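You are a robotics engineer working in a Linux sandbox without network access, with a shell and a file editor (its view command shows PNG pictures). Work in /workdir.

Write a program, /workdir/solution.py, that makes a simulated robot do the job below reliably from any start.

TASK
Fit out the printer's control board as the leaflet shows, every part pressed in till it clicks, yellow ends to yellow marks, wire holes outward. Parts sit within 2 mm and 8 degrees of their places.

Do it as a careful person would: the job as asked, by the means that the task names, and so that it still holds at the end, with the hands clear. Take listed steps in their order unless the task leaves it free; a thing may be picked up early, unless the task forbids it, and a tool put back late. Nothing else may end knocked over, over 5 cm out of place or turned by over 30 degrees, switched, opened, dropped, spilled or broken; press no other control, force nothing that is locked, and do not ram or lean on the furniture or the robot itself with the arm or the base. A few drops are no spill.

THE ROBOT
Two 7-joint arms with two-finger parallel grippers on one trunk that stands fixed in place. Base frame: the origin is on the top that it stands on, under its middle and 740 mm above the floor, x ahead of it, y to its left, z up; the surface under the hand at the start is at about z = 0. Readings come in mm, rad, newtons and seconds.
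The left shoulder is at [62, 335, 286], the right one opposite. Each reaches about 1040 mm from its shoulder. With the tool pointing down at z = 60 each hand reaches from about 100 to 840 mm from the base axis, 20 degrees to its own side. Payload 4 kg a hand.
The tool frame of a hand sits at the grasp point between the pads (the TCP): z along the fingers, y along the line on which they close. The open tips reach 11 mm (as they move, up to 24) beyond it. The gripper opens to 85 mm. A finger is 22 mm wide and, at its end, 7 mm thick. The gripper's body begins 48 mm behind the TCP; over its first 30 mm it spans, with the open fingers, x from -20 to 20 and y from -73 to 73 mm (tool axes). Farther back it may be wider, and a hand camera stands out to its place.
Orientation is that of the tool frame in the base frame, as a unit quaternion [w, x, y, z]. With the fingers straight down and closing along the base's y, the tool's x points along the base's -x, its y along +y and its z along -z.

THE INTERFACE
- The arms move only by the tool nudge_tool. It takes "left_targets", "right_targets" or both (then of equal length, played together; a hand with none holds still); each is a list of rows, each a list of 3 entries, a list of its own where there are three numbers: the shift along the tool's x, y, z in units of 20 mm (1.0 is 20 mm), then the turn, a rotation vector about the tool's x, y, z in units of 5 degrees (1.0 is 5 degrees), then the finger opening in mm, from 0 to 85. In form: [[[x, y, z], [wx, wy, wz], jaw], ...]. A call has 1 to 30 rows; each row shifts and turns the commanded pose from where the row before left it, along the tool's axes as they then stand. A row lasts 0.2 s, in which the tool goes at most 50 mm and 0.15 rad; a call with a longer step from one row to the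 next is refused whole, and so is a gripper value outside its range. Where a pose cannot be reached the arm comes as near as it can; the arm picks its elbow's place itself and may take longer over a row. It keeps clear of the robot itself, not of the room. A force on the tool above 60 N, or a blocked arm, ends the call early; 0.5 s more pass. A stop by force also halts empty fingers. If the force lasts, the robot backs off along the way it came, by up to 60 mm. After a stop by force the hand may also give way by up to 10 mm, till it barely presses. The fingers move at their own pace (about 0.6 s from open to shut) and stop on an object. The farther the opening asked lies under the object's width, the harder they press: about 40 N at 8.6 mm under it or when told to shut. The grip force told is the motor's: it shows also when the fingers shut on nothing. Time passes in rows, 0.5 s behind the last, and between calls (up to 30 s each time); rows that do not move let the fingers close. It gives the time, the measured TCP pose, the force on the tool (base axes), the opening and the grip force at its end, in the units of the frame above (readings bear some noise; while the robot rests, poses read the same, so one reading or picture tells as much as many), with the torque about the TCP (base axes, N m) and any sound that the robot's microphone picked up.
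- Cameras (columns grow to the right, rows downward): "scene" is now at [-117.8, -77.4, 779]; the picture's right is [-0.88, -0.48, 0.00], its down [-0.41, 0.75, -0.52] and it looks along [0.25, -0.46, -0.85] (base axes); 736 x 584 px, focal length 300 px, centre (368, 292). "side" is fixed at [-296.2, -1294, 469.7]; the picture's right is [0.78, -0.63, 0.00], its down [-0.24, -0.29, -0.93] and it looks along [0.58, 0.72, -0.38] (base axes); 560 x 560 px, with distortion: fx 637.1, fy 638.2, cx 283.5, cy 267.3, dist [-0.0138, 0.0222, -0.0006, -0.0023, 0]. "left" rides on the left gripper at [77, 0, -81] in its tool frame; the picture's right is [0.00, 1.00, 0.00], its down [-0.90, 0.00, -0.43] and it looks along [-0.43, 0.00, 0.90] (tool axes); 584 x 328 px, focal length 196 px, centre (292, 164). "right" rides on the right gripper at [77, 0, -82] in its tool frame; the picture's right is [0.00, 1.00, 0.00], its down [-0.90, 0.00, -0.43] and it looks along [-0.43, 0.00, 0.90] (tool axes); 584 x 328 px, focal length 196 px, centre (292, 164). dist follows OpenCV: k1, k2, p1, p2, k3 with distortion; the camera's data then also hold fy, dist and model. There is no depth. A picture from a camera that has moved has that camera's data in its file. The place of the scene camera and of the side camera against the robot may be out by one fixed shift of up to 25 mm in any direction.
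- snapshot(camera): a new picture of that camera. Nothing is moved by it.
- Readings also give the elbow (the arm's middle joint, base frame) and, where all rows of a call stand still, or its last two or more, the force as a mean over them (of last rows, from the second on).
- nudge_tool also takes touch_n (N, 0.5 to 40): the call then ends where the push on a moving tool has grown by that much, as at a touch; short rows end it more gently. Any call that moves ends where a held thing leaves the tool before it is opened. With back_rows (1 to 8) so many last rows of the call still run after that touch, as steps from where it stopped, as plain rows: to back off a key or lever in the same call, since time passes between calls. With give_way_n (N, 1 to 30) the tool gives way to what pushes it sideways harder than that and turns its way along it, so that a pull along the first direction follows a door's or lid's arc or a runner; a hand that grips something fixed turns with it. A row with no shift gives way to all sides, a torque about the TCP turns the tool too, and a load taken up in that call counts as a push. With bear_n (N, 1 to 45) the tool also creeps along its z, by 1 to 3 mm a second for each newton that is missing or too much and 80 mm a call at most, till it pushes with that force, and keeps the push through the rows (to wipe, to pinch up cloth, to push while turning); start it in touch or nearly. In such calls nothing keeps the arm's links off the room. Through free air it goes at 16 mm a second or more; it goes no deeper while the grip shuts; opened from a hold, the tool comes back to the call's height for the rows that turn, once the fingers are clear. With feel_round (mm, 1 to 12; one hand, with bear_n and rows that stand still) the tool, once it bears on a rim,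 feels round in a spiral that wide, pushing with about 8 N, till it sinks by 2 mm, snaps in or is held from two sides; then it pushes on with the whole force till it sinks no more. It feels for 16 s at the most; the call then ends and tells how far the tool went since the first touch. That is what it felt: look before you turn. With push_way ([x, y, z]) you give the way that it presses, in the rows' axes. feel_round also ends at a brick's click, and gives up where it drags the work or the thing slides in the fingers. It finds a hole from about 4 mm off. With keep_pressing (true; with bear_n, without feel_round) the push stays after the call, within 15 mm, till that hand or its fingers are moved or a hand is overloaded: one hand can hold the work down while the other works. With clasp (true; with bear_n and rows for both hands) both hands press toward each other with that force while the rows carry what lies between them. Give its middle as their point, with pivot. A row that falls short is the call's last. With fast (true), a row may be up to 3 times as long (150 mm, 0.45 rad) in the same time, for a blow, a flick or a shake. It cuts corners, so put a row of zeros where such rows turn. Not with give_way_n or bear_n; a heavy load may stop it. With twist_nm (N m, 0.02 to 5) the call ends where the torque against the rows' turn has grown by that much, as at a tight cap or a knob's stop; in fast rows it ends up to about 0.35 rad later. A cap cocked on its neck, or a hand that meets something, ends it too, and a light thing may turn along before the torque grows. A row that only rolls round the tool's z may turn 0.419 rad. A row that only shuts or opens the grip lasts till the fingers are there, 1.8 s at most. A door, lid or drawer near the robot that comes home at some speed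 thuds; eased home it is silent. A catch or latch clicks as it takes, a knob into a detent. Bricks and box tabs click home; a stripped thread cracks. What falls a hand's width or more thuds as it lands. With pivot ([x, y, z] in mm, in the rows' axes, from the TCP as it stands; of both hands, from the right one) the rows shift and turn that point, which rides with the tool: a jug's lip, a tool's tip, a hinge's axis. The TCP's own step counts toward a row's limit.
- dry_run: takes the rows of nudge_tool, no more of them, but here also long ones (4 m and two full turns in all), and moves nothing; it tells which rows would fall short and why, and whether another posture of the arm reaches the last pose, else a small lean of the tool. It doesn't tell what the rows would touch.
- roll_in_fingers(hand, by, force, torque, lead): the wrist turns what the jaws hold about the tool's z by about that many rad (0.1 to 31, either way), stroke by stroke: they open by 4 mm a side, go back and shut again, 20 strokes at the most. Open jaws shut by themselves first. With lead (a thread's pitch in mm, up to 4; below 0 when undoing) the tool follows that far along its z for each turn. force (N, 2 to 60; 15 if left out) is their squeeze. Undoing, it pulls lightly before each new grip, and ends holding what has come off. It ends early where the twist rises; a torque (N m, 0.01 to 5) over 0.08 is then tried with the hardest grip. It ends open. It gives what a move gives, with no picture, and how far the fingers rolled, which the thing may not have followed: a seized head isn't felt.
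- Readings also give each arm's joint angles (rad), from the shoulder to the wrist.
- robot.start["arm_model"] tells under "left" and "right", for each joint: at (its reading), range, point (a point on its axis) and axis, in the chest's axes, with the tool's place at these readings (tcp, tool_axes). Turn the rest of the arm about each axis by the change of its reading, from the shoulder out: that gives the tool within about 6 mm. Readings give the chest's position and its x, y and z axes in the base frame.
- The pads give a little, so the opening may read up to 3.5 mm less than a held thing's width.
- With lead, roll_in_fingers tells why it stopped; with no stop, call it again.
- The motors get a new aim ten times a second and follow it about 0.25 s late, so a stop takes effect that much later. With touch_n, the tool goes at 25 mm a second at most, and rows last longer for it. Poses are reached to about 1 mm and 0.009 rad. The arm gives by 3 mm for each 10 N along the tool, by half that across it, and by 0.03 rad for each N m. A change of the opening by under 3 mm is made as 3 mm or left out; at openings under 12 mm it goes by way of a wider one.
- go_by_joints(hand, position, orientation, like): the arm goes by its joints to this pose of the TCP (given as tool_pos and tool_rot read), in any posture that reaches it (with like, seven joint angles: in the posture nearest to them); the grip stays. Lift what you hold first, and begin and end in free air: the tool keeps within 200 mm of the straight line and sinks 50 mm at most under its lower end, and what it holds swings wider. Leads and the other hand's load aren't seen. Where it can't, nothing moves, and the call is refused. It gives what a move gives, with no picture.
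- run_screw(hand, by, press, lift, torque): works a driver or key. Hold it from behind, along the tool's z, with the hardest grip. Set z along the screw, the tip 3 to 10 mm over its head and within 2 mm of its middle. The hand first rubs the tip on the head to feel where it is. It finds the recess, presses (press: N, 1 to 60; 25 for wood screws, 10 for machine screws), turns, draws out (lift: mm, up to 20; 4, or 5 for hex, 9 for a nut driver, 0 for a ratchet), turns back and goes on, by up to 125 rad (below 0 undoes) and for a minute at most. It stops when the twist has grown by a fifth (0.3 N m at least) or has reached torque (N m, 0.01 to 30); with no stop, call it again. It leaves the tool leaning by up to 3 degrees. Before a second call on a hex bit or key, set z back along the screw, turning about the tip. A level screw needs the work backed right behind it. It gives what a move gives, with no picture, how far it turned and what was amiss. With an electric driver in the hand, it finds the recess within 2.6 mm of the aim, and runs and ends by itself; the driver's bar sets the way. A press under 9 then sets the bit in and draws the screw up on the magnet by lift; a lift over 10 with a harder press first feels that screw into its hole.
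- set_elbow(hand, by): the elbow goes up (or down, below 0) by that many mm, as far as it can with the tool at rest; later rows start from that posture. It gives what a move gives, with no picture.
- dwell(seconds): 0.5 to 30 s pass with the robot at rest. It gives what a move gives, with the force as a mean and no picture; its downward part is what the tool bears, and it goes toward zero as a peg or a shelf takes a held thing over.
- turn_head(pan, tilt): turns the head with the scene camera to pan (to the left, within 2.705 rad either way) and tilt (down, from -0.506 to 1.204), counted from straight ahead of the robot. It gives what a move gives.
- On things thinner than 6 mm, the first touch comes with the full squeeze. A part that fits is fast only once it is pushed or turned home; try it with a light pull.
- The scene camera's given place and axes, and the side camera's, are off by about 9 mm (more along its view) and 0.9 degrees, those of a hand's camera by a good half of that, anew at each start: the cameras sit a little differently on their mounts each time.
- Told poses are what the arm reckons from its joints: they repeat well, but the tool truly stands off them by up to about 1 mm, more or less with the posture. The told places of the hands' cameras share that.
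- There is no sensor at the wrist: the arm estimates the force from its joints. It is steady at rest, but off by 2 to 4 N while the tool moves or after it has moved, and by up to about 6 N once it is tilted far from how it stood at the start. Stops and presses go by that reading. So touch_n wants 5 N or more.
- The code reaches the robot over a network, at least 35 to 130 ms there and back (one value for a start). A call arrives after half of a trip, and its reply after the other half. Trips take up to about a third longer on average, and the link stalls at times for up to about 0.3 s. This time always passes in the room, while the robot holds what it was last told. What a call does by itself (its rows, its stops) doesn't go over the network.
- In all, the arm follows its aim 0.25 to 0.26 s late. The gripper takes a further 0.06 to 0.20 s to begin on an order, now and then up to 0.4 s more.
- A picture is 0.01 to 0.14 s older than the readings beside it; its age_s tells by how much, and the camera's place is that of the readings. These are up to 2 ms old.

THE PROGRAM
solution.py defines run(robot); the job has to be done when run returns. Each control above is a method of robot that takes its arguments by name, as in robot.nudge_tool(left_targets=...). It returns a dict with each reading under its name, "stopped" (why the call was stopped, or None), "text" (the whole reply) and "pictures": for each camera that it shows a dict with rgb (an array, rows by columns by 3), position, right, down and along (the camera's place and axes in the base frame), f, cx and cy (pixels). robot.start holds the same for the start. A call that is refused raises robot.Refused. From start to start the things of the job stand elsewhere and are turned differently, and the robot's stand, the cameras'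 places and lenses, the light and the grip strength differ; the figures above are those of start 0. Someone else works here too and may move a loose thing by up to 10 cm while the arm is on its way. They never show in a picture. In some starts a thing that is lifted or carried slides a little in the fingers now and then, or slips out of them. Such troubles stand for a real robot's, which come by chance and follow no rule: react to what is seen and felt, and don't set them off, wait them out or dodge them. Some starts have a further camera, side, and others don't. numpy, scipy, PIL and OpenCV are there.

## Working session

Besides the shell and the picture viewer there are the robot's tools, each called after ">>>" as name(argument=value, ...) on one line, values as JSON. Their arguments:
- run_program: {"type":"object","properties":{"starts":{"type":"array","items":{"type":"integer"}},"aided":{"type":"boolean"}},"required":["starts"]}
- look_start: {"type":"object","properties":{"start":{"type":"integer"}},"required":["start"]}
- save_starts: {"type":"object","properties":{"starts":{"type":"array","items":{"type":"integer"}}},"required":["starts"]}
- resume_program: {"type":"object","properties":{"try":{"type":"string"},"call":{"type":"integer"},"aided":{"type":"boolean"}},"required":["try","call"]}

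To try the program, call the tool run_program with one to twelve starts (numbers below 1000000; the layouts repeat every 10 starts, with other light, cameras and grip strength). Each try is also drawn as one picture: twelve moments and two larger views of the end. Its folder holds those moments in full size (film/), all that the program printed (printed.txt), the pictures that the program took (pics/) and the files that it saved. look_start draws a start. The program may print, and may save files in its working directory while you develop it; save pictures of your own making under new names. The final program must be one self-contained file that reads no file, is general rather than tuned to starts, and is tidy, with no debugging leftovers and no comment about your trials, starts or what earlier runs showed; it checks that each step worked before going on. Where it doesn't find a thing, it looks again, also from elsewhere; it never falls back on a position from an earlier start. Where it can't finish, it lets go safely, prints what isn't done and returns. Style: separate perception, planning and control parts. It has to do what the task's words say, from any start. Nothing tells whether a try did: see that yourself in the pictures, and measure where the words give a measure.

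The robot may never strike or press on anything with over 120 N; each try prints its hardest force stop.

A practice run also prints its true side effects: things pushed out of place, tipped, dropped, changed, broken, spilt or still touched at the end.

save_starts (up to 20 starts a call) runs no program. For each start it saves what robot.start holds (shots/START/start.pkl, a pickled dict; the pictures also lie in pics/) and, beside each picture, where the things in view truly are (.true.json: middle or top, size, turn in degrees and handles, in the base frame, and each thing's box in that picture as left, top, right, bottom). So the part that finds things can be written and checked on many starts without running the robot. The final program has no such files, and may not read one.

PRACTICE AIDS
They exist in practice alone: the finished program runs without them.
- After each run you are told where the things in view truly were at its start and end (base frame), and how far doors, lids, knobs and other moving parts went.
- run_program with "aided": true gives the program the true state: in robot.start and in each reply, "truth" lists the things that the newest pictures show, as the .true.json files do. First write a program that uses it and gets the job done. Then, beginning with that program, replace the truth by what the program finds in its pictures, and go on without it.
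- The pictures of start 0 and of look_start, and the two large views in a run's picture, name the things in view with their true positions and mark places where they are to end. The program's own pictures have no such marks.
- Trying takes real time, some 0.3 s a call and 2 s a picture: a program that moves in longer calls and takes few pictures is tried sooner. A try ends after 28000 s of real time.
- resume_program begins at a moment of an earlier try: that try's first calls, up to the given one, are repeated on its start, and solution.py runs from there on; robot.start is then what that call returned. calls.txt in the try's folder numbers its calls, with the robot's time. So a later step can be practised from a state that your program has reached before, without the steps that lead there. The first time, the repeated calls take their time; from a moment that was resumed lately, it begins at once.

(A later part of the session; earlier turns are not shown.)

```bash
cd /workdir; cat src/h_control.py; cat src/g_moves.py
```

```text
# ======================================================================================
# Control: moving an arm
# ======================================================================================

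class Trouble(Exception):
    """A step did not go as planned."""


class NoWay(Trouble):
    """An arm did not get to a pose."""


class NotFound(Trouble):
    """A part was looked for in vain."""


class Dropped(Trouble):
    """A held part left the fingers."""


class Arm:
    """One arm: its readings, its camera and its plain moves."""

    def __init__(self, robot, readings, sounds, hand):
        self.robot, self.readings, self.sounds, self.hand = robot, readings, sounds, hand
        self.chain = Chain(robot.start['arm_model'][hand], np.array(readings['chest position']))
        self.jaw = min(85.0, self.gap)
        self.load = self.held_gap = None
        self.camera = HandCamera(hand)
        self.reading_offsets = []

    def _reading(self, name):
        return np.array(self.readings[f'{self.hand}_{name}'], float)

    @property
    def tool(self):
        w, x, y, z = self._reading('tool_rot')
        return pose(Rotation.from_quat([x, y, z, w]).as_matrix(), self._reading('tool_pos'))

    @property
    def joints(self):
        return self._reading('joint angles')

    @property
    def gap(self):
        return float(self._reading('finger_gap'))

    @property
    def force(self):
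        return self._reading('wrist_force')

    def balls(self):
        """The whole arm as balls."""
        hand = hand_balls(self.gap)
        links = self.chain.link_balls(self.chain.forward(self.joints)[0])[0]
        return np.vstack([self.chain.column, links, placed(hand[hand[:, 3] > 7], self.tool)])

    def _call(self, control, **arguments):
        try:
            reply = getattr(self.robot, control)(**arguments)
        except self.robot.Refused as refusal:
            raise NoWay(f'{control} was refused: {refusal}') from None
        self.readings.update(reply)
        self.sounds.append(str(reply.get('heard') or ''))
        if self.load is not None and self.gap < self.held_gap - max(1.8, 0.55 * (self.held_gap - self.jaw)):
            self.load = None
            raise Dropped(f'the {self.hand} hand lost its part')
        return reply

    def run_rows(self, steps, **options):
        """Steps are poses, each relative to the one before."""
        rows = [[(v[:3] / 20).tolist(), (np.degrees(v[3:]) / 5).tolist(), float(self.jaw)] for v in map(untwist, steps)]
        return self._call('nudge_tool', **{f'{self.hand}_targets': rows}, **options)

    def follow(self, tools, **options):
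        """Goes through the poses, one row each."""
        for i in range(0, len(tools), 30):
            part = [tools[i - 1] if i else self.tool] + list(tools[i:i + 30])
            reply = self.run_rows([inverse(a) @ b for a, b in zip(part, part[1:])], **options)
            if reply['stopped']:
                break
        return reply

    def line(self, goal, step=45.0, **options):
        return self.follow(straight(self.tool, goal, step), **options)

    def feel_along(self, tools, force):
        """Goes through the poses up to a touch, which counts once it is felt twice. Gives the way that is left."""
        stopped = self.follow(tools, touch_n=force)['stopped']
        if stopped and apart(self.tool, tools[-1])[0] > 1.5:
            nearest = np.argmin([apart(self.tool, tool)[0] for tool in tools])
            self.line(blend(self.tool, tools[0], min(1, 2 / (apart(self.tool, tools[0])[0] + 0.1))))
            self.follow(tools[nearest:], touch_n=force)
        return apart(self.tool, tools[-1])[0]

    def swing(self, postures):
        """Goes through the postures by the joints, in steps short enough to be taken straight."""
        for goal in postures:
            for q in self.chain.split(self.joints, goal):
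                reply = self._go_by_joints(q)
                if reply['stopped'] or np.abs(self.joints - q).max() > 0.45 or apart(self.tool, self.chain.forward(q)[2][0])[0] > 25:
                    raise Trouble(f'the {self.hand} arm did not get to its posture: {reply["stopped"]}')

    def _go_by_joints(self, q):
        """Where the robot refuses this, the tool is led along the same way row by row."""
        tools = self.chain.forward(np.linspace(self.joints, q, 9)[1:])[2]
        x, y, z, w = Rotation.from_matrix(tools[-1, :3, :3]).as_quat().tolist()
        try:
            return self._call('go_by_joints', hand=self.hand, position=tools[-1, :3, 3].tolist(),
                              orientation=[w, x, y, z], like=q.tolist())
        except NoWay:
            return self.follow([tool for a, b in zip([self.tool, *tools], tools) for tool in straight(a, b)])

    def open_to(self, gap):
        self.jaw, self.load = float(np.clip(gap, 0, 85)), None
        for _ in range(2):
            if abs(self.gap - self.jaw) > 1.5:
                self.run_rows([np.eye(4)] * 2)

    def grip(self, width):
        self.jaw = max(0.0, width - 10.0)
        self.run_rows([np.eye(4)] * 3)
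        self.held_gap = self.gap

    def press(self, way, force, **options):
        """Pushes along a way given in the base frame."""
        return self.run_rows([np.eye(4)] * 4, bear_n=force, push_way=(way @ self.tool[:3, :3]).tolist(), **options)

    def look(self, robot_balls):
        """A new picture; the camera's told pose is the finer reading of where the hand is."""
        picture = self.robot.snapshot(camera=self.hand)['pictures'][self.hand]
        left, _, right = np.linalg.svd(np.c_[picture['right'], picture['down'], picture['along']])
        tool = pose(left @ right, picture['position']) @ inverse(CAMERA_MOUNT)
        self.reading_offsets.append(self.tool[:3, 3] - tool[:3, 3])
        tool = shift(np.median(self.reading_offsets, axis=0)) @ tool
        return self.camera.view(picture, tool, self.gap, robot_balls)


def other_hand(hand):
    return HANDS[hand == HANDS[0]]


class Crew:
    """Both arms. One works while the other waits out on its own side."""

    def __init__(self, robot, bench):
        readings = dict(robot.start)
        self.bench, self.sounds = bench, []
        self.arms = {hand: Arm(robot, readings, self.sounds, hand) for hand in HANDS}
        self.parked = set()

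    def motion(self, hand, foreseen=False):
        """The planner for one arm; if `foreseen`, with the other arm taken to be out of the way."""
        arm, other = self.arms[hand], self.arms[other_hand(hand)]
        balls = other.chain.column if foreseen and other.hand not in self.parked else other.balls()
        return Motion(arm.chain, self.bench.furniture, self.bench.clutter(), np.vstack([balls, HEAD_POST]), arm.gap, arm.load)

    def look(self, hand):
        return self.arms[hand].look(np.vstack([self.arms[hand].chain.column, self.arms[other_hand(hand)].balls(), HEAD_POST]))

    def go(self, hand, goal):
        self.park(other_hand(hand))
        self.parked.discard(hand)
        self._travel(hand, goal)

    def park(self, hand):
        if hand in self.parked:
            return
        arm = self.arms[hand]
        side = np.sign(arm.chain.shoulder[1])
        poses = [shift(170, side * 740, 380) @ tool_pointing(azimuth, 0) for azimuth in range(0, 360, 90)]
        motion = self.motion(hand)
        for goal in sorted(poses, key=lambda at: apart(at, arm.tool)[1] / 90 + motion.awkwardness(at))[:3]:
            with contextlib.suppress(NoWay):
                self._travel(hand, goal)
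                break
        self.parked.add(hand)

    def _travel(self, hand, goal):
        arm, trouble = self.arms[hand], None
        for _ in range(3):
            legs = self.motion(hand).plan(arm.tool, arm.joints, goal)
            if legs is None:
                break
            try:
                for how, way in legs:
                    if how == 'swing':
                        arm.swing(way)
                    elif max(apart(arm.tool, way)) > 0.5 and arm.line(way)['stopped']:
                        raise Trouble(f'the {hand} arm was stopped: {arm.readings["stopped"]}')
            except Dropped:
                raise
            except Trouble as stop:
                trouble = stop
            if max(apart(arm.tool, goal)) < 3:
                return
        raise NoWay(f'the {hand} hand found no way to {goal[:3, 3].round()}' + (f' ({trouble})' if trouble else ''))


# ======================================================================================
# Planning: moves that take a part from where it lies to its seat
# ======================================================================================

PICK_OPENING, NARROW_OPENING, RELEASE_OPENING = 6.0, 2.5, 2.5
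EXTRA_MOVE = 3.0
YAWS = np.array([turn(EZ, a) for a in range(0, 360, 15)])


@dataclass(eq=False)
class Part:
    """A part on the bench. Till it is read from near by it has no kind: it is the blob seen from `distance`.

    It is `checked` once it has been looked at for its own sake where it is now.
    """
    pose: np.ndarray = None
    size: np.ndarray = None
    likeness: dict = None
    distance: float = np.inf
    kind: Kind = None
    seat: Seat = None
    checked: bool = False
    failures: list = field(default_factory=list)

    def take(self, blob):
        self.pose, self.size, self.kind, self.distance = blob.pose, blob.size, None, blob.distance
        self.likeness = {kind: blob.likeness(kind) for kind in KINDS}
        return self

    def forget(self):
        """Keeps only that something lies here."""
        if self.kind:
            (x, y), size, angle = cv2.minAreaRect(apply(self.pose, self.kind.hull)[:, :2].astype(np.float32))
            z = 9 if self.centre[2] < BOARD_HEIGHT else self.centre[2]
            self.pose, self.size = shift(x, y, z) @ turn(EZ, angle + 90 * (size[0] > size[1])), np.sort(size)
            self.likeness = {kind: float(kind is self.kind) for kind in KINDS}
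            self.kind, self.seat, self.distance, self.checked = None, None, np.inf, False

    @property
    def centre(self):
        return apply(self.pose, self.kind.middle) if self.kind else self.pose[:3, 3]

    @property
    def long(self):
        return self.kind is BRIDGE if self.kind else self.size[1] > LONGEST_SMALL_PART

    def solids(self):
        if self.kind is None:
            half = self.size / 2 + 3
            return Solids.block((*-half, -9), (*half, 31 if self.long else 15), self.pose)
        if self.seat or self.long:
            return Solids.of(self.kind.body, self.pose)
        return Solids.block(self.kind.shape.outline[0] - 0.7, self.kind.shape.outline[-1] + 0.7, self.pose)


@dataclass
class Bench:
    """All that is known of the bench: tall furniture, the board, the holders, the parts and bare spots."""
    furniture: Solids
    board: np.ndarray = None
    holders: list = field(default_factory=list)
    parts: list = field(default_factory=list)
    spots: np.ndarray = None

    def loose(self):
        return [part for part in self.parts if not part.seat]

    def seated(self):
        return [part for part in self.parts if part.seat]

    def is_filled(self, seat):
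        return any(part.seat is seat for part in self.parts)

    def clutter(self, without=None):
        groups = [part.solids() for part in self.parts if part is not without] + [Solids.of(HOLDER, at) for at in self.holders]
        if self.board is not None:
            groups += [Solids.of(PLATE, self.board), Solids.of(BOARD, self.board)]
        return Solids(item for solids in groups for item in solids.items)

    def board_shape(self, without=None):
        return board_with(tuple(part.seat for part in self.seated() if part is not without))

    def beside_board(self, point, distance):
        return bool(Solids.of(PLATE, self.board).clearance(np.r_[point[:2], 0, 0], 999)[()] < distance)

    def scenery(self, part):
        """What has to be drawn behind a part that lies on the board or close to it."""
        return [(PLATE, self.board), (self.board_shape(part), self.board)] * self.beside_board(part.centre, 30)


@dataclass
class Move:
    """One pick and place: the part goes from `start` to `end`, into the seat if one is given."""
    hand: str
    grasp: Grasp
    start: np.ndarray
    end: np.ndarray
    cost: float
    seat: Seat = None
    opening: float = PICK_OPENING


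def bench_top(at):
    """The top near a pose. The finger tips may come closer to it than to other things."""
    return Solids.block((-160, -160, -30), (160, 160, -1.1), shift(at[0, 3], at[1, 3], 0))


def hover_over(tools):
    return shift(0, 0, 4) @ tools @ shift(0, 0, -32)


def way_up(kind, at, clutter):
    """Shifts, one after the other, that lift a lying part without catching it under something."""
    points = apply(at, np.vstack([kind.hull, kind.body.corners.reshape(-1, 3)]))
    near = clutter.near(apply(at, kind.middle), kind.shape.radius + 45)

    def depth(aside):
        way = np.vstack([np.linspace((0, 0, 0), aside, 12), aside + np.arange(1, 35)[:, None] * EZ])
        return np.maximum(0.6 - near.clearance(np.c_[points, np.zeros(len(points))] + np.c_[way, np.zeros(len(way))][:, None]).min(1), 0).sum()
    sides = [np.zeros(3)] + [turn(EZ, a)[:3, 0] * mm + (0, 0, 1.5) for mm in (5, 10, 16) for a in range(0, 360, 45)]
    aside = min(sides, key=lambda side: depth(side) + 0.3 * np.linalg.norm(side))
    return [aside] * bool(aside.any()) + [45 * EZ]


def has_room(tool, gap, clutter, margin=0.0):
    """Whether the hand fits at a pose, and on its way back from there."""
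    tools = np.array([blend(tool, hover_over(tool), share) for share in (0, 0.2, 0.4)])
    return bool(clutter.clearance(placed(hand_balls(gap), tools)).min() > margin)


def release_opening(tool, width, clutter):
    """How far each finger may open in a seat."""
    return next((opening for opening in (6.0, 5.0, 4.0) if has_room(tool, width + 2 * opening, clutter, 1.8)), RELEASE_OPENING)


def body_balls(gap):
    balls = hand_balls(gap)
    return balls[balls[:, 3] > 0]


def clears_top(tool, gap):
    balls = placed(body_balls(gap), tool)
    return (balls[:, 2] - balls[:, 3]).min() > 3


def both_ways(found):
    return [grasp for one in found for grasp in (one, one.flipped())]


@functools.lru_cache(maxsize=None)
def turnovers(kind, first, second):
    """Grasps that take a part from one of its rests to another, on the open bench."""
    rests = kind.steady_rests[first], kind.steady_rests[second]
    found = grasps(kind, [(rest, bench_top(rest), PICK_OPENING) for rest in rests])
    return [g for g in both_ways(found) if all(clears_top(rest @ g.tool, g.handle.width + 12) for rest in rests)]


class MovePlanner:
    """Finds the next move of one part: into its seat, or to a spot where it can be taken better."""

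    def __init__(self, bench, motions, hand_costs, part, seat):
        self.bench, self.motions, self.hand_costs = bench, motions, hand_costs
        self.part, self.seat, self.kind = part, seat, part.kind
        self.clutter = bench.clutter(without=part)
        self.goals = [bench.board @ seat.pose @ turn(EZ, a) for a in (0, 180)[:1 + self.kind.reversible]]

    def strain(self, hand, tools, gap):
        """For tool poses, a cost that grows as the hand gets cramped; infinite where it doesn't fit."""
        motion, out = self.motions[hand], np.full(len(tools), np.inf)
        slack = np.minimum(motion.chain.wrist_slack(tools), motion.chain.wrist_slack(hover_over(tools)))
        keep = np.flatnonzero(slack > 0)
        if len(keep):
            body = body_balls(gap)
            balls = np.concatenate([placed(body, tools[keep]), placed(body[body[:, 3] > 10], hover_over(tools[keep]))], 1)
            low = np.minimum(self.clutter.clearance(balls, 12).min(1), (balls[..., 2] - balls[..., 3]).min(1))
            tall = np.minimum(self.bench.furniture.clearance(balls).min(1), ball_gaps(balls, motion.other))
            tall = np.minimum(tall, ball_gaps(balls, motion.chain.column))
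            cost = sum(np.maximum(1 - room / ample, 0) ** 2 for room, ample in ((low, 8), (tall, 35), (slack[keep], 30)))
            out[keep] = np.where((low > 1.5) & (tall > 7), 2 * cost, np.inf)
        return out

    def effort(self, hand, tool):
        """A cost for the arm's posture at a grasp and over it; infinite where it has none."""
        there = self.motions[hand].awkwardness(tool)
        return there if np.isinf(there) else (there + self.motions[hand].awkwardness(hover_over(tool))) / 3

    def _rate(self, hand, found, at, opening):
        tools = np.array([at @ grasp.tool for grasp in found]).reshape(-1, 4, 4)
        widths = np.array([grasp.handle.width for grasp in found])
        costs = np.zeros(len(found))
        for width in set(widths):
            costs[widths == width] = self.strain(hand, tools[widths == width], width + 2 * opening)
        return costs

    def _own_cost(self, hand, grasp):
        """A grasp's cost, raised where one like it has failed on this part."""
        like = [move for move in self.part.failures if move and move.hand == hand and apart(move.grasp.tool, grasp.tool)[1] < 14]
        return grasp.cost + self.hand_costs[hand] + 1.5 * len(like)

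    def _options(self, found, ends, hands=HANDS, count=5):
        """The best few (cost, hand, grasp) that fit at all the ends (pose, opening)."""
        rated = []
        for hand in hands:
            costs = np.array([self._own_cost(hand, grasp) for grasp in found]) + sum(self._rate(hand, found, *end) for end in ends)
            rated += [(cost, hand, grasp) for cost, grasp in zip(costs, found) if np.isfinite(cost)]
        rated.sort(key=lambda option: option[0])
        best = []
        for cost, hand, grasp in rated:
            if len(best) == count and cost > best[-1][0] - 0.3:
                break
            cost += sum(self.effort(hand, at @ grasp.tool) for at, _ in ends)
            if np.isfinite(cost):
                best = sorted(best + [(cost, hand, grasp)], key=lambda option: option[0])[:count]
        return best

    def _here(self, opening):
        return self.part.pose, self.clutter + bench_top(self.part.pose), opening

    def _direct(self, opening):
        moves = []
        for goal in self.goals:
            found = both_ways(grasps(self.kind, [self._here(opening), (goal, self.clutter, RELEASE_OPENING)], seating=True))
            for cost, hand, grasp in self._options(found, [(self.part.pose, opening), (goal, RELEASE_OPENING)], count=1):
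                moves.append(Move(hand, grasp, self.part.pose, goal, cost, self.seat, opening))
        return min(moves, key=lambda move: move.cost, default=None)

    def _onward(self):
        """For each steady rest the best ways on from it: (cost to the end, hand, grasp)."""
        rests = self.kind.steady_rests
        ways = [[] for _ in rests]
        for rest, out in zip(rests, ways):
            for goal in self.goals:
                found = grasps(self.kind, [(rest, bench_top(rest), PICK_OPENING), (goal, self.clutter, RELEASE_OPENING)], seating=True)
                found = [g for g in both_ways(found) if clears_top(rest @ g.tool, g.handle.width + 12)]
                for hand in HANDS:
                    out += self._options(found, [(goal, RELEASE_OPENING)], [hand], 3)
        finish = [min(out, key=lambda way: way[0], default=None) for out in ways]
        for first, second in itertools.product(range(len(rests)), repeat=2):
            if finish[second]:
                cost, hand, _ = finish[second]
                ways[first] += [(cost + EXTRA_MOVE + g.cost, hand, g) for g in turnovers(self.kind, first, second)[:3]]
        return [sorted(out, key=lambda way: way[0])[:7] for out in ways]

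    def _spots(self):
        spots = np.c_[self.bench.spots, np.zeros((len(self.bench.spots), 2))]
        room = (self.clutter + self.bench.furniture).clearance(spots + (0, 0, 8, 0), 150)
        spots = spots[room > (40 if self.kind is not BRIDGE else 30), :3]
        return spots[np.argsort(np.linalg.norm(spots - self.bench.board[:3, 3], axis=1))]

    def _set_down(self, hand, grasp, rest, ways):
        """The best (cost, pose) for laying the part down so that one of the ways on can follow."""
        spots = self._spots[self.motions[hand].chain.in_range(self._spots)]
        spots = spots[np.unique(np.geomspace(1, len(spots), 36).astype(int) - 1)] if len(spots) else spots
        poses = np.array([shift(spot) @ YAWS @ rest for spot in spots]).reshape(-1, 4, 4)
        if not len(poses):
            return None
        room = (self.clutter + self.bench.furniture).clearance(placed(self.kind.balls(), poses)).min(1)
        cost = np.where(room > 14, np.linalg.norm(poses[:, :2, 3] - self.bench.board[:2, 3], axis=1) / 800, np.inf)
        cost += self.strain(hand, poses @ grasp.tool, grasp.handle.width + 2 * PICK_OPENING)
        poses, cost = poses[np.isfinite(cost)], cost[np.isfinite(cost)]
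        best = None
        for onward, next_hand, next_grasp in ways:
            if best and onward + cost.min() > best[0] - 0.2:
                break
            total = cost + onward + sum(self.strain(next_hand, turned @ next_grasp.tool, next_grasp.handle.width + 12) / 2
                                        for turned in (poses @ shift(-3, -3, 0), poses @ shift(3, 3, 0)))
            for i in np.argsort(total)[:10]:
                least = best[0] - 0.1 if best else np.inf
                if total[i] < least:
                    total[i] += self.effort(hand, poses[i] @ grasp.tool) + self.effort(next_hand, poses[i] @ next_grasp.tool)
                if total[i] < least:
                    best = total[i], poses[i]
        return best

    def _staged(self, opening, to_beat):
        firsts, best = [], None
        for rest, ways in zip(self.kind.steady_rests, self._onward):
            if ways and EXTRA_MOVE + ways[0][0] < to_beat:
                found = both_ways(grasps(self.kind, [self._here(opening), (rest, bench_top(rest), PICK_OPENING)]))
                found = [g for g in found if clears_top(rest @ g.tool, g.handle.width + 12)]
                for hand in HANDS:
                    firsts += [(EXTRA_MOVE + cost, hand, grasp, rest, ways)
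                               for cost, _, grasp in self._options(found, [(self.part.pose, opening)], [hand], 2)]
        for cost, hand, grasp, rest, ways in sorted(firsts, key=lambda first: first[0] + first[4][0][0]):
            if cost + ways[0][0] > (best.cost - 0.6 if best else to_beat):
                break
            place = self._set_down(hand, grasp, rest, ways)
            if place and cost + place[0] < (best.cost if best else to_beat):
                best = Move(hand, grasp, self.part.pose, place[1], cost + place[0], None, opening)
        return best

    def move_aside(self):
        """A move that takes the part out of another's way."""
        return self._staged(PICK_OPENING, np.inf) or self._staged(NARROW_OPENING, np.inf)

    def next_move(self):
        """A part that doesn't lie flat on the bench is laid down there first, where its pose can be read finely."""
        flat = resting(self.kind, self.part.pose, [0.0, HOLDER.high[0, 2]], 2) is not None
        for opening in (PICK_OPENING, NARROW_OPENING):
            direct = self._direct(opening)
            if direct and not flat:
                direct.cost += 2 * EXTRA_MOVE
            if direct and direct.cost < EXTRA_MOVE + 1:
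                return direct
            move = self._staged(opening, direct.cost if direct else np.inf) or direct
            if move:
                return move
        return None
```

```bash
cd /workdir; cat src/a_base.py src/b_shapes.py src/b_things.py
```

```text
"""Fits out the printer's control board: drivers, fuses, relay, radio, terminal blocks, fan bridge.

Parts of the program, in order: geometry, shapes of the things, perception, planning, control.
Lengths are in mm. A pose is a 4x4 matrix; a part's own z points up when it sits on the board.
"""
import contextlib
import functools
import itertools
from dataclasses import dataclass, field, replace

import cv2
import numpy as np
from scipy import ndimage
from scipy.optimize import least_squares
from scipy.spatial import ConvexHull
from scipy.spatial.transform import Rotation

# ======================================================================================
# Geometry
# ======================================================================================

EX, EY, EZ = np.eye(3)


def pose(rot=None, pos=(0, 0, 0)):
    out = np.eye(4)
    if rot is not None:
        out[:3, :3] = rot
    out[:3, 3] = pos
    return out


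def shift(x, y=None, z=None):
    return pose(pos=x if y is None else (x, y, z))


def turn(axis, degrees):
    return pose(Rotation.from_rotvec(np.asarray(axis, float) * np.radians(degrees)).as_matrix())


def inverse(t):
    return pose(t[:3, :3].T, -t[:3, :3].T @ t[:3, 3])


def apply(t, points):
    return np.asarray(points) @ t[:3, :3].T + t[:3, 3]


def twist(v):
    """The pose of a small motion: a shift, then a rotation vector."""
    return pose(Rotation.from_rotvec(v[3:]).as_matrix(), v[:3])


def untwist(t):
    return np.r_[t[:3, 3], Rotation.from_matrix(t[:3, :3]).as_rotvec()]


def apart(a, b):
    """Distance in mm and angle in degrees between two poses."""
    v = untwist(inverse(a) @ b)
    return np.linalg.norm(v[:3]), np.degrees(np.linalg.norm(v[3:]))


def blend(a, b, share):
    rot = Rotation.from_matrix(a[:3, :3].T @ b[:3, :3]).as_rotvec()
    return pose(a[:3, :3] @ Rotation.from_rotvec(rot * share).as_matrix(),
                a[:3, 3] + share * (b[:3, 3] - a[:3, 3]))


def straight(a, b, step=45.0):
    """Poses along the straight way from a to b, `step` mm or its like in turn apart."""
    mm, degrees = apart(a, b)
    count = int(max(mm, degrees * 5.6) / step) + 1
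    return [blend(a, b, (i + 1) / count) for i in range(count)]


def unit(v):
    return v / np.linalg.norm(v)


def tool_pointing(azimuth, lean):
    """Tool with its camera on the side `azimuth`; lean > 0 tips the wrist toward the camera."""
    return turn(EZ, azimuth) @ turn(EY, lean) @ turn(EX, 180)


# ======================================================================================
# Shapes of the things
# ======================================================================================

# Colour against the bench top's grey, least and most brightness, most white sheen.
PALETTE = {
    'any': ((1.0, 1.0, 1.0), 0.0, 3.0, 0.0),
    'pcb': ((0.42, 0.85, 0.55), 0.4, 1.4, 0.4),
    'black': ((0.5, 0.5, 0.5), 0.1, 1.5, 0.0),
    'hole': ((0.2, 0.2, 0.2), 0.1, 2.5, 0.0),
    'metal': ((1.4, 1.4, 1.4), 0.22, 2.0, 0.0),
    'white': ((1.8, 1.75, 1.65), 0.3, 1.8, 0.0),
    'print': ((1.2, 1.17, 1.1), 0.3, 2.2, 0.0),
    'yellow': ((1.8, 1.5, 0.3), 0.5, 1.3, 0.5),
    'gold': ((1.5, 1.1, 0.3), 0.3, 1.8, 0.4),
    'red': ((1.6, 0.3, 0.25), 0.5, 1.4, 0.6),
    'blue': ((0.35, 0.65, 1.5), 0.5, 1.4, 0.6),
    'navy': ((0.25, 0.5, 1.0), 0.25, 2.8, 0.3),
    'purple': ((0.65, 0.35, 0.95), 0.35, 1.4, 0.3),
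    'orange': ((1.9, 1.0, 0.45), 0.4, 1.3, 0.4),
    'green': ((0.8, 1.55, 0.8), 0.35, 1.3, 0.4),
    'pink': ((1.6, 1.0, 1.15), 0.35, 1.3, 0.2),
    'pins': ((1.1, 0.9, 0.55), 0.25, 2.4, 0.4),
}
MATERIAL = {name: i for i, name in enumerate(PALETTE)}
COLOURS = np.array([v[0] for v in PALETTE.values()], np.float32)
SHADES = np.array([v[1:] for v in PALETTE.values()], np.float32)
CORNER_BITS = np.array(list(itertools.product((0, 1), repeat=3)))
FACE_CORNERS = np.array([[0, 1, 3, 2], [4, 5, 7, 6], [0, 1, 5, 4], [2, 3, 7, 6], [0, 2, 6, 4], [1, 3, 7, 5]])


def nearest_shade(colours, materials):
    """The nearest look that a material can take, lit or shaded and with some sheen."""
    base, (least, most, sheen) = COLOURS[materials], np.moveaxis(SHADES[materials], -1, 0)
    tint = base - base.mean(-1, keepdims=True)
    scale = np.clip((colours * tint).sum(-1) / ((tint ** 2).sum(-1) + 1e-6), least, most)
    white = np.clip(colours.mean(-1) - scale * base.mean(-1), 0, sheen)[..., None]
    scale = np.clip(((colours - white) * base).sum(-1) / (base ** 2).sum(-1), least, most)
    return scale[..., None] * base + white


@dataclass
class Box:
    """Middle in x and y, size in x and y, bottom and top. A box with a `face` is a print on it."""
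    material: str
    x: float
    y: float
    dx: float
    dy: float
    z0: float
    z1: float
    bevel: float = 0.0
    taper: tuple = (0.0, 0.0, 0.0)
    face: int = None
    group: str = ''

    def hull(self, low, high):
        """Corner points of the box with its bevels and its pointed lower end."""
        if not self.bevel and not any(self.taper):
            return None
        points = []
        for bits in CORNER_BITS:
            corner, inward = np.where(bits, high, low), 1 - 2 * bits
            cuts = (1 - np.eye(3)) * self.bevel
            if any(self.taper) and not bits[2]:
                cuts = np.array([[*self.taper[:2], 0], [self.bevel, 0, self.taper[2]], [0, self.bevel, self.taper[2]]])
            points.extend(corner + inward * cuts)
        return np.array(points)


def mark(material, x, y, dx, dy, z, group=''):
    return Box(material, x, y, dx, dy, z, z + 0.01, face=5, group=group)


class Shape:
    """A rigid thing made of boxes that can be painted back to front."""

    def __init__(self, boxes):
        self.boxes = boxes
        self.low = np.array([(b.x - b.dx / 2, b.y - b.dy / 2, b.z0) for b in boxes])
        self.high = np.array([(b.x + b.dx / 2, b.y + b.dy / 2, b.z1) for b in boxes])
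        self.corners = np.where(CORNER_BITS, self.high[:, None], self.low[:, None])
        self.outline = np.where(CORNER_BITS, self.high.max(0), self.low.min(0))
        self.radius = np.linalg.norm(self.outline[-1] - self.outline[0]) / 2
        self.hulls = [b.hull(low, high) for b, low, high in zip(boxes, self.low, self.high)]
        self.has_face = np.array([[b.face in (None, face) for face in range(6)] for b in boxes])
        self.material = [MATERIAL[b.material] for b in boxes]
        names = [b.material + b.group for b in boxes]
        self.group = [names.index(name) for name in names]
        self.tree = self._split(np.arange(len(boxes)))

    def _split(self, members):
        if len(members) == 1:
            return int(members[0])
        best = None
        for axis in range(3):
            order = members[np.argsort(self.low[members, axis] + self.high[members, axis])]
            below = np.maximum.accumulate(self.high[order, axis])[:-1]
            above = np.minimum.accumulate(self.low[order, axis][::-1])[::-1][1:]
            score = np.minimum(above - below + 1e-6, 0) - 1e-9 * np.abs(np.arange(len(below)) - len(below) / 2)
            i = int(score.argmax())
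            if best is None or score[i] > best[0]:
                best = (score[i], axis, (above[i] + below[i]) / 2, order[:i + 1], order[i + 1:])
        return best[1], best[2], self._split(best[3]), self._split(best[4])

    def back_to_front(self, eye):
        stack = [self.tree]
        while stack:
            node = stack.pop()
            if isinstance(node, int):
                yield node
            else:
                stack.extend(node[2:] if eye[node[0]] < node[1] else node[:1:-1])


def pin_rows(y, length=6.0):
    boxes = []
    for side in (-y, y):
        boxes += [Box('black', 0, side, 20.2, 2.4, 0, 2.5)]
        boxes += [Box('pins', (i - 3.5) * 2.54, side, 0.64, 0.64, -length, 0) for i in range(8)]
    return boxes


def driver_shape(colour):
    return Shape([Box('purple', 0, 0, 20.2, 15.2, 2.5, 4.1), Box(colour, 2, 0, 12.9, 11, 4.1, 16),
                  Box('yellow', -7.7, 0, 4.2, 10, 4.1, 6.3)] + pin_rows(6.35))


def radio_shape():
    return Shape([Box('navy', 0, 0, 25.7, 24.2, 2.5, 4.2), Box('metal', 2.3, 0, 17, 16, 4.2, 10.2, bevel=0.4),
                  Box('yellow', -10.6, 0, 4.4, 11.8, 4.2, 6.3)] + pin_rows(11))


def fuse_shape(colour):
    boxes = [Box(colour, 0, 0, 18.5, 4.3, 0, 11, bevel=0.3), Box(colour, 0, 0, 19, 5.6, 11, 13, bevel=0.3, group='cap')]
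    for side in (-1, 1):
        boxes += [Box('metal', side * 4.6, 0, 5.2, 0.7, -6.5, 0, taper=(1, 0, 1)),
                  Box('any', 0, side * 2.155, 8, 0.01, 3, 8.5, face=2 + (side > 0))]
    return Shape(boxes)


def relay_shape():
    boxes = [Box('white', 0, 0, 19, 15.6, 0, 16, bevel=0.8)]
    for side in (-1, 1):
        boxes += [Box('metal', side * 6, 0, 0.8, 6, -6, 0, taper=(0, 1, 1)),
                  Box('print', 0, side * 7.805, 12.2, 0.01, 7.9, 10.1, face=2 + (side > 0))]
    return Shape(boxes)


def terminal_shape(colour, poles):
    width = 5.08 * poles
    boxes = [Box(colour, 0, 0, 13.6, width + 2.1, 0, 14, bevel=0.7),
             Box(colour, 0, 0, 6.7, width - 2, -8, 0, taper=(0.9, 0.9, 1.5), group='tongue')]
    for y in (np.arange(poles) - (poles - 1) / 2) * 5.08:
        boxes += [mark('any', 0, y, 3.6, 3.6, 14), Box('hole', -6.805, y, 0.01, 3.2, 2.9, 7.7, face=0)]
    return Shape(boxes)


def bridge_shape():
    boxes = [Box('orange', 0, 0, 32, 176.4, 28.2, 31.1, bevel=0.4)]
    for side in (-1, 1):
        boxes += [Box('orange', 0, side * 82.2, 32, 12, 0, 28.2, group=f'leg{side}'),
                  Box('black', 0, side * 40, 30, 30, 31.1, 39, group=f'fan{side}'), mark('any', 0, side * 40, 26, 26, 39)]
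    return Shape(boxes)


def board_shape():
    boxes = [Box('pcb', 0.2, 0, 123.5, 191.4, -1.6, 0), Box('any', -6.4, 0, 19, 19, 0, 1), mark('any', 8, 0, 6, 32, 0)]
    for y in (-60, -30, 0, 30, 60):
        boxes += [Box('black', 35.6, y, 23.2, 17.9, 0, 8.5, group=f'driver{y}'), mark('yellow', 21.5, y, 4.3, 16.1, 0, str(y)),
                  mark('any', 16.5, y, 3.6, 18, 0), mark('any', 52, y, 7, 10, 0), Box('any', 55, y - 15, 7, 7, 0, 7)]
        boxes += [mark('hole', 35.9, y + side, 18.5, 0.95, 8.5) for side in (-6.35, 6.35)]
    boxes += [Box('black', -4.1, -70, 23.8, 26.9, 0, 8.5, group='radio'), mark('yellow', -18.5, -70, 4.3, 16, 0)]
    boxes += [mark('hole', -4.1, -70 + side, 18.6, 0.95, 8.5) for side in (-11, 11)]
    boxes += [Box('black', -6, -30, 21.9, 17.9, 0, 8, group='relay'), mark('any', -20.5, -30, 5, 18, 0)]
    boxes += [mark('hole', -6 + side, -30, 0.95, 6.2, 8) for side in (-6, 6)]
    for y, colour in ((30, 'yellow'), (54, 'blue'), (78, 'red')):
        boxes += [Box('black', -4.1, y, 21.6, 9, 0, 8.9, group=colour), mark(colour, -20.2, y, 6.5, 15.1, 0, 'label'),
                  mark('any', -20.2, y, 3, 10, 0.01)]
        boxes += [mark('hole', -4.1 + side, y, 5.3, 0.9, 8.9) for side in (-4.6, 4.6)]
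    for y, colour, width in ((-62, 'green', 13.3), (-22, 'green', 13.3), (22, 'orange', 23.4), (66, 'orange', 23.4)):
        boxes += [Box(colour, -48, y, 12, width, 0, 10, group=str(y)), mark('hole', -48, y, 7.05, width - 5.1, 10, str(y)),
                  mark('any', -58, y, 4, 22, 0)]
    for side in (-1, 1):
        boxes += [Box('black', 35.9, side * 84.1, 11.6, 6.5, 0, 9, group=f'post{side}')]
        boxes += [Box('any', x, side * 91, 6, 6, 0, 2) for x in (-58, 58)]
    return Shape(boxes)


BOARD = board_shape()
PLATE = Shape([Box('black', 0, 0, 150, 220, -25.6, -17.6)]
              + [Box('gold', x, y, 7, 7, -17.6, -1.6) for x in (-58, 58) for y in (-91, 91)])
HOLDER = Shape([Box('pink', 0, 0, 96, 180, 0, 13), mark('any', 0, 0, 80, 166, 13)])


@dataclass(eq=False)
class Handle:
    """A block of a part that the fingers can close on, along one of the part's axes."""
    axis: int
    low: tuple
    high: tuple

    def __post_init__(self):
        self.middle = (np.array(self.low) + self.high) / 2
        self.width = self.high[self.axis] - self.low[self.axis]


def handles(axes, half_x, half_y, z0, z1, x=0.0, y=0.0):
    return [Handle('xyz'.index(a), (x - half_x, y - half_y, z0), (x + half_x, y + half_y, z1)) for a in axes]


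@dataclass(eq=False)
class Kind:
    """A sort of part. Its frame is that of its seat on the board; `travel` is how far it goes into it."""
    name: str
    shape: Shape
    colour: str
    handles: list
    travel: float
    reversible: bool = False

    def __post_init__(self):
        shape = self.shape
        self.body = Shape([box for box in shape.boxes if box.z1 > 0])
        self.middle, self.top = shape.outline.mean(0), shape.outline[-1, 2]
        volumes = np.prod(shape.high - shape.low, axis=1)
        self.weight_at = volumes @ (shape.low + shape.high) / 2 / volumes.sum()
        points = np.vstack([corners if hull is None else hull for corners, hull, volume
                            in zip(shape.corners, shape.hulls, volumes) if volume > 1.5])
        self.hull = points[ConvexHull(points).vertices]
        self.rests, self.steady_rests = [], []
        for down in np.unique(ConvexHull(self.hull).equations[:, :3].round(3), axis=0):
            rest = self.set_down(pose(Rotation.align_vectors([-EZ], [down])[0].as_matrix()))
            steadiness = self._tipping_angle(rest)
            if steadiness > 6 and all(rest[2, :3] @ other[2, :3] < 0.996 for other in self.rests):
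                self.rests.append(rest)
                self.steady_rests += [rest] * (steadiness > 20)

    def _tipping_angle(self, rest):
        points, weight = apply(rest, self.hull), apply(rest, self.weight_at)
        foot = cv2.convexHull(points[points[:, 2] < 0.1, :2].astype(np.float32))
        return float(np.degrees(np.arctan2(cv2.pointPolygonTest(foot, weight[:2].tolist(), True), weight[2])))

    def set_down(self, at):
        """The pose moved so that the part's middle is over the origin and it touches z = 0."""
        at = pose(at[:3, :3])
        x, y, _ = apply(at, self.middle)
        return shift(-x, -y, -apply(at, self.hull)[:, 2].min()) @ at

    def balls(self):
        """The part as a few balls, in its own frame."""
        half = self.shape.outline[-1] - self.middle
        count = int(np.ceil(half[1] / 16))
        ys = (2 * np.arange(count) + 1 - count) * half[1] / count
        return np.array([(*(self.middle + y * EY), np.linalg.norm(half / (1, count, 1))) for y in ys])


def driver_kind(name, colour):
    return Kind(name, driver_shape(colour), colour, handles('xy', 6.45, 5.5, 4.1, 16, x=2) + handles('xy', 10.1, 7.6, 0, 4.1), 6)


def fuse_kind(name, colour):
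    return Kind(name, fuse_shape(colour), colour, handles('x', 9.4, 2.15, 0, 13) + handles('y', 9.25, 2.5, 0, 13), 6.5, True)


def terminal_kind(name, colour, poles):
    return Kind(name, terminal_shape(colour, poles), colour, handles('xy', 6.8, 2.54 * poles + 1.05, 0, 14), 8)


STEPPER = driver_kind('stepper driver', 'navy')
EXTRUDER = driver_kind('extruder driver', 'gold')
FUSE_20, FUSE_15, FUSE_10 = fuse_kind('20 A fuse', 'yellow'), fuse_kind('15 A fuse', 'blue'), fuse_kind('10 A fuse', 'red')
RELAY = Kind('relay', relay_shape(), 'white', handles('xy', 9.5, 7.8, 0, 16), 6, True)
RADIO = Kind('radio module', radio_shape(), 'navy', handles('xy', 8.5, 8, 4.2, 10.2, x=2.3) + handles('xy', 12.85, 12.2, 0, 4.2), 6)
NARROW = terminal_kind('narrow terminal block', 'green', 2)
WIDE = terminal_kind('wide terminal block', 'orange', 4)
BRIDGE = Kind('fan bridge', bridge_shape(), 'orange',
              handles('x', 16, 14, 28.2, 31.1) + handles('y', 16, 6, 0, 28, y=82.2) + handles('y', 16, 6, 0, 28, y=-82.2), 9, True)
TERMINALS = (NARROW, WIDE)
KINDS = (STEPPER, EXTRUDER, FUSE_20, FUSE_15, FUSE_10, RELAY, RADIO, NARROW, WIDE, BRIDGE)


@dataclass(eq=False)
class Seat:
    """A place on the board, and the step of the leaflet that fills it."""
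    step: int
    label: str
    kind: Kind
    place: tuple

    @property
    def pose(self):
        return shift(self.place)


@functools.lru_cache(maxsize=8)
def board_with(seats):
    """The board's shape with the parts of these seats in them."""
    return Shape(BOARD.boxes + [replace(box, x=box.x + x, y=box.y + y, z0=box.z0 + z, z1=box.z1 + z, group=box.group + seat.label)
                                for seat in seats for x, y, z in [seat.place] for box in seat.kind.body.boxes])


def leaflet_seats():
    seats = [Seat(2, label, STEPPER, (35.9, y, 8.5)) for label, y in (('X', 60), ('Y', 30), ('Z1', 0), ('Z2', -30))]
    seats += [Seat(2, 'E', EXTRUDER, (35.9, -60, 8.5))]
    seats += [Seat(3, label, kind, (-4.1, y, 8.9))
              for label, kind, y in (('20A', FUSE_20, 30), ('15A', FUSE_15, 54), ('10A', FUSE_10, 78))]
    seats += [Seat(4, 'RELAY', RELAY, (-6, -30, 8)), Seat(5, 'RADIO', RADIO, (-4.1, -70, 8.5))]
    seats += [Seat(6, label, kind, (-48, y, 10))
              for label, kind, y in (('FAN', NARROW, -62), ('HOT END', NARROW, -22), ('BED', WIDE, 22), ('POWER', WIDE, 66))]
    return seats + [Seat(7, 'FANS', BRIDGE, (35.9, 0, 0))]
```

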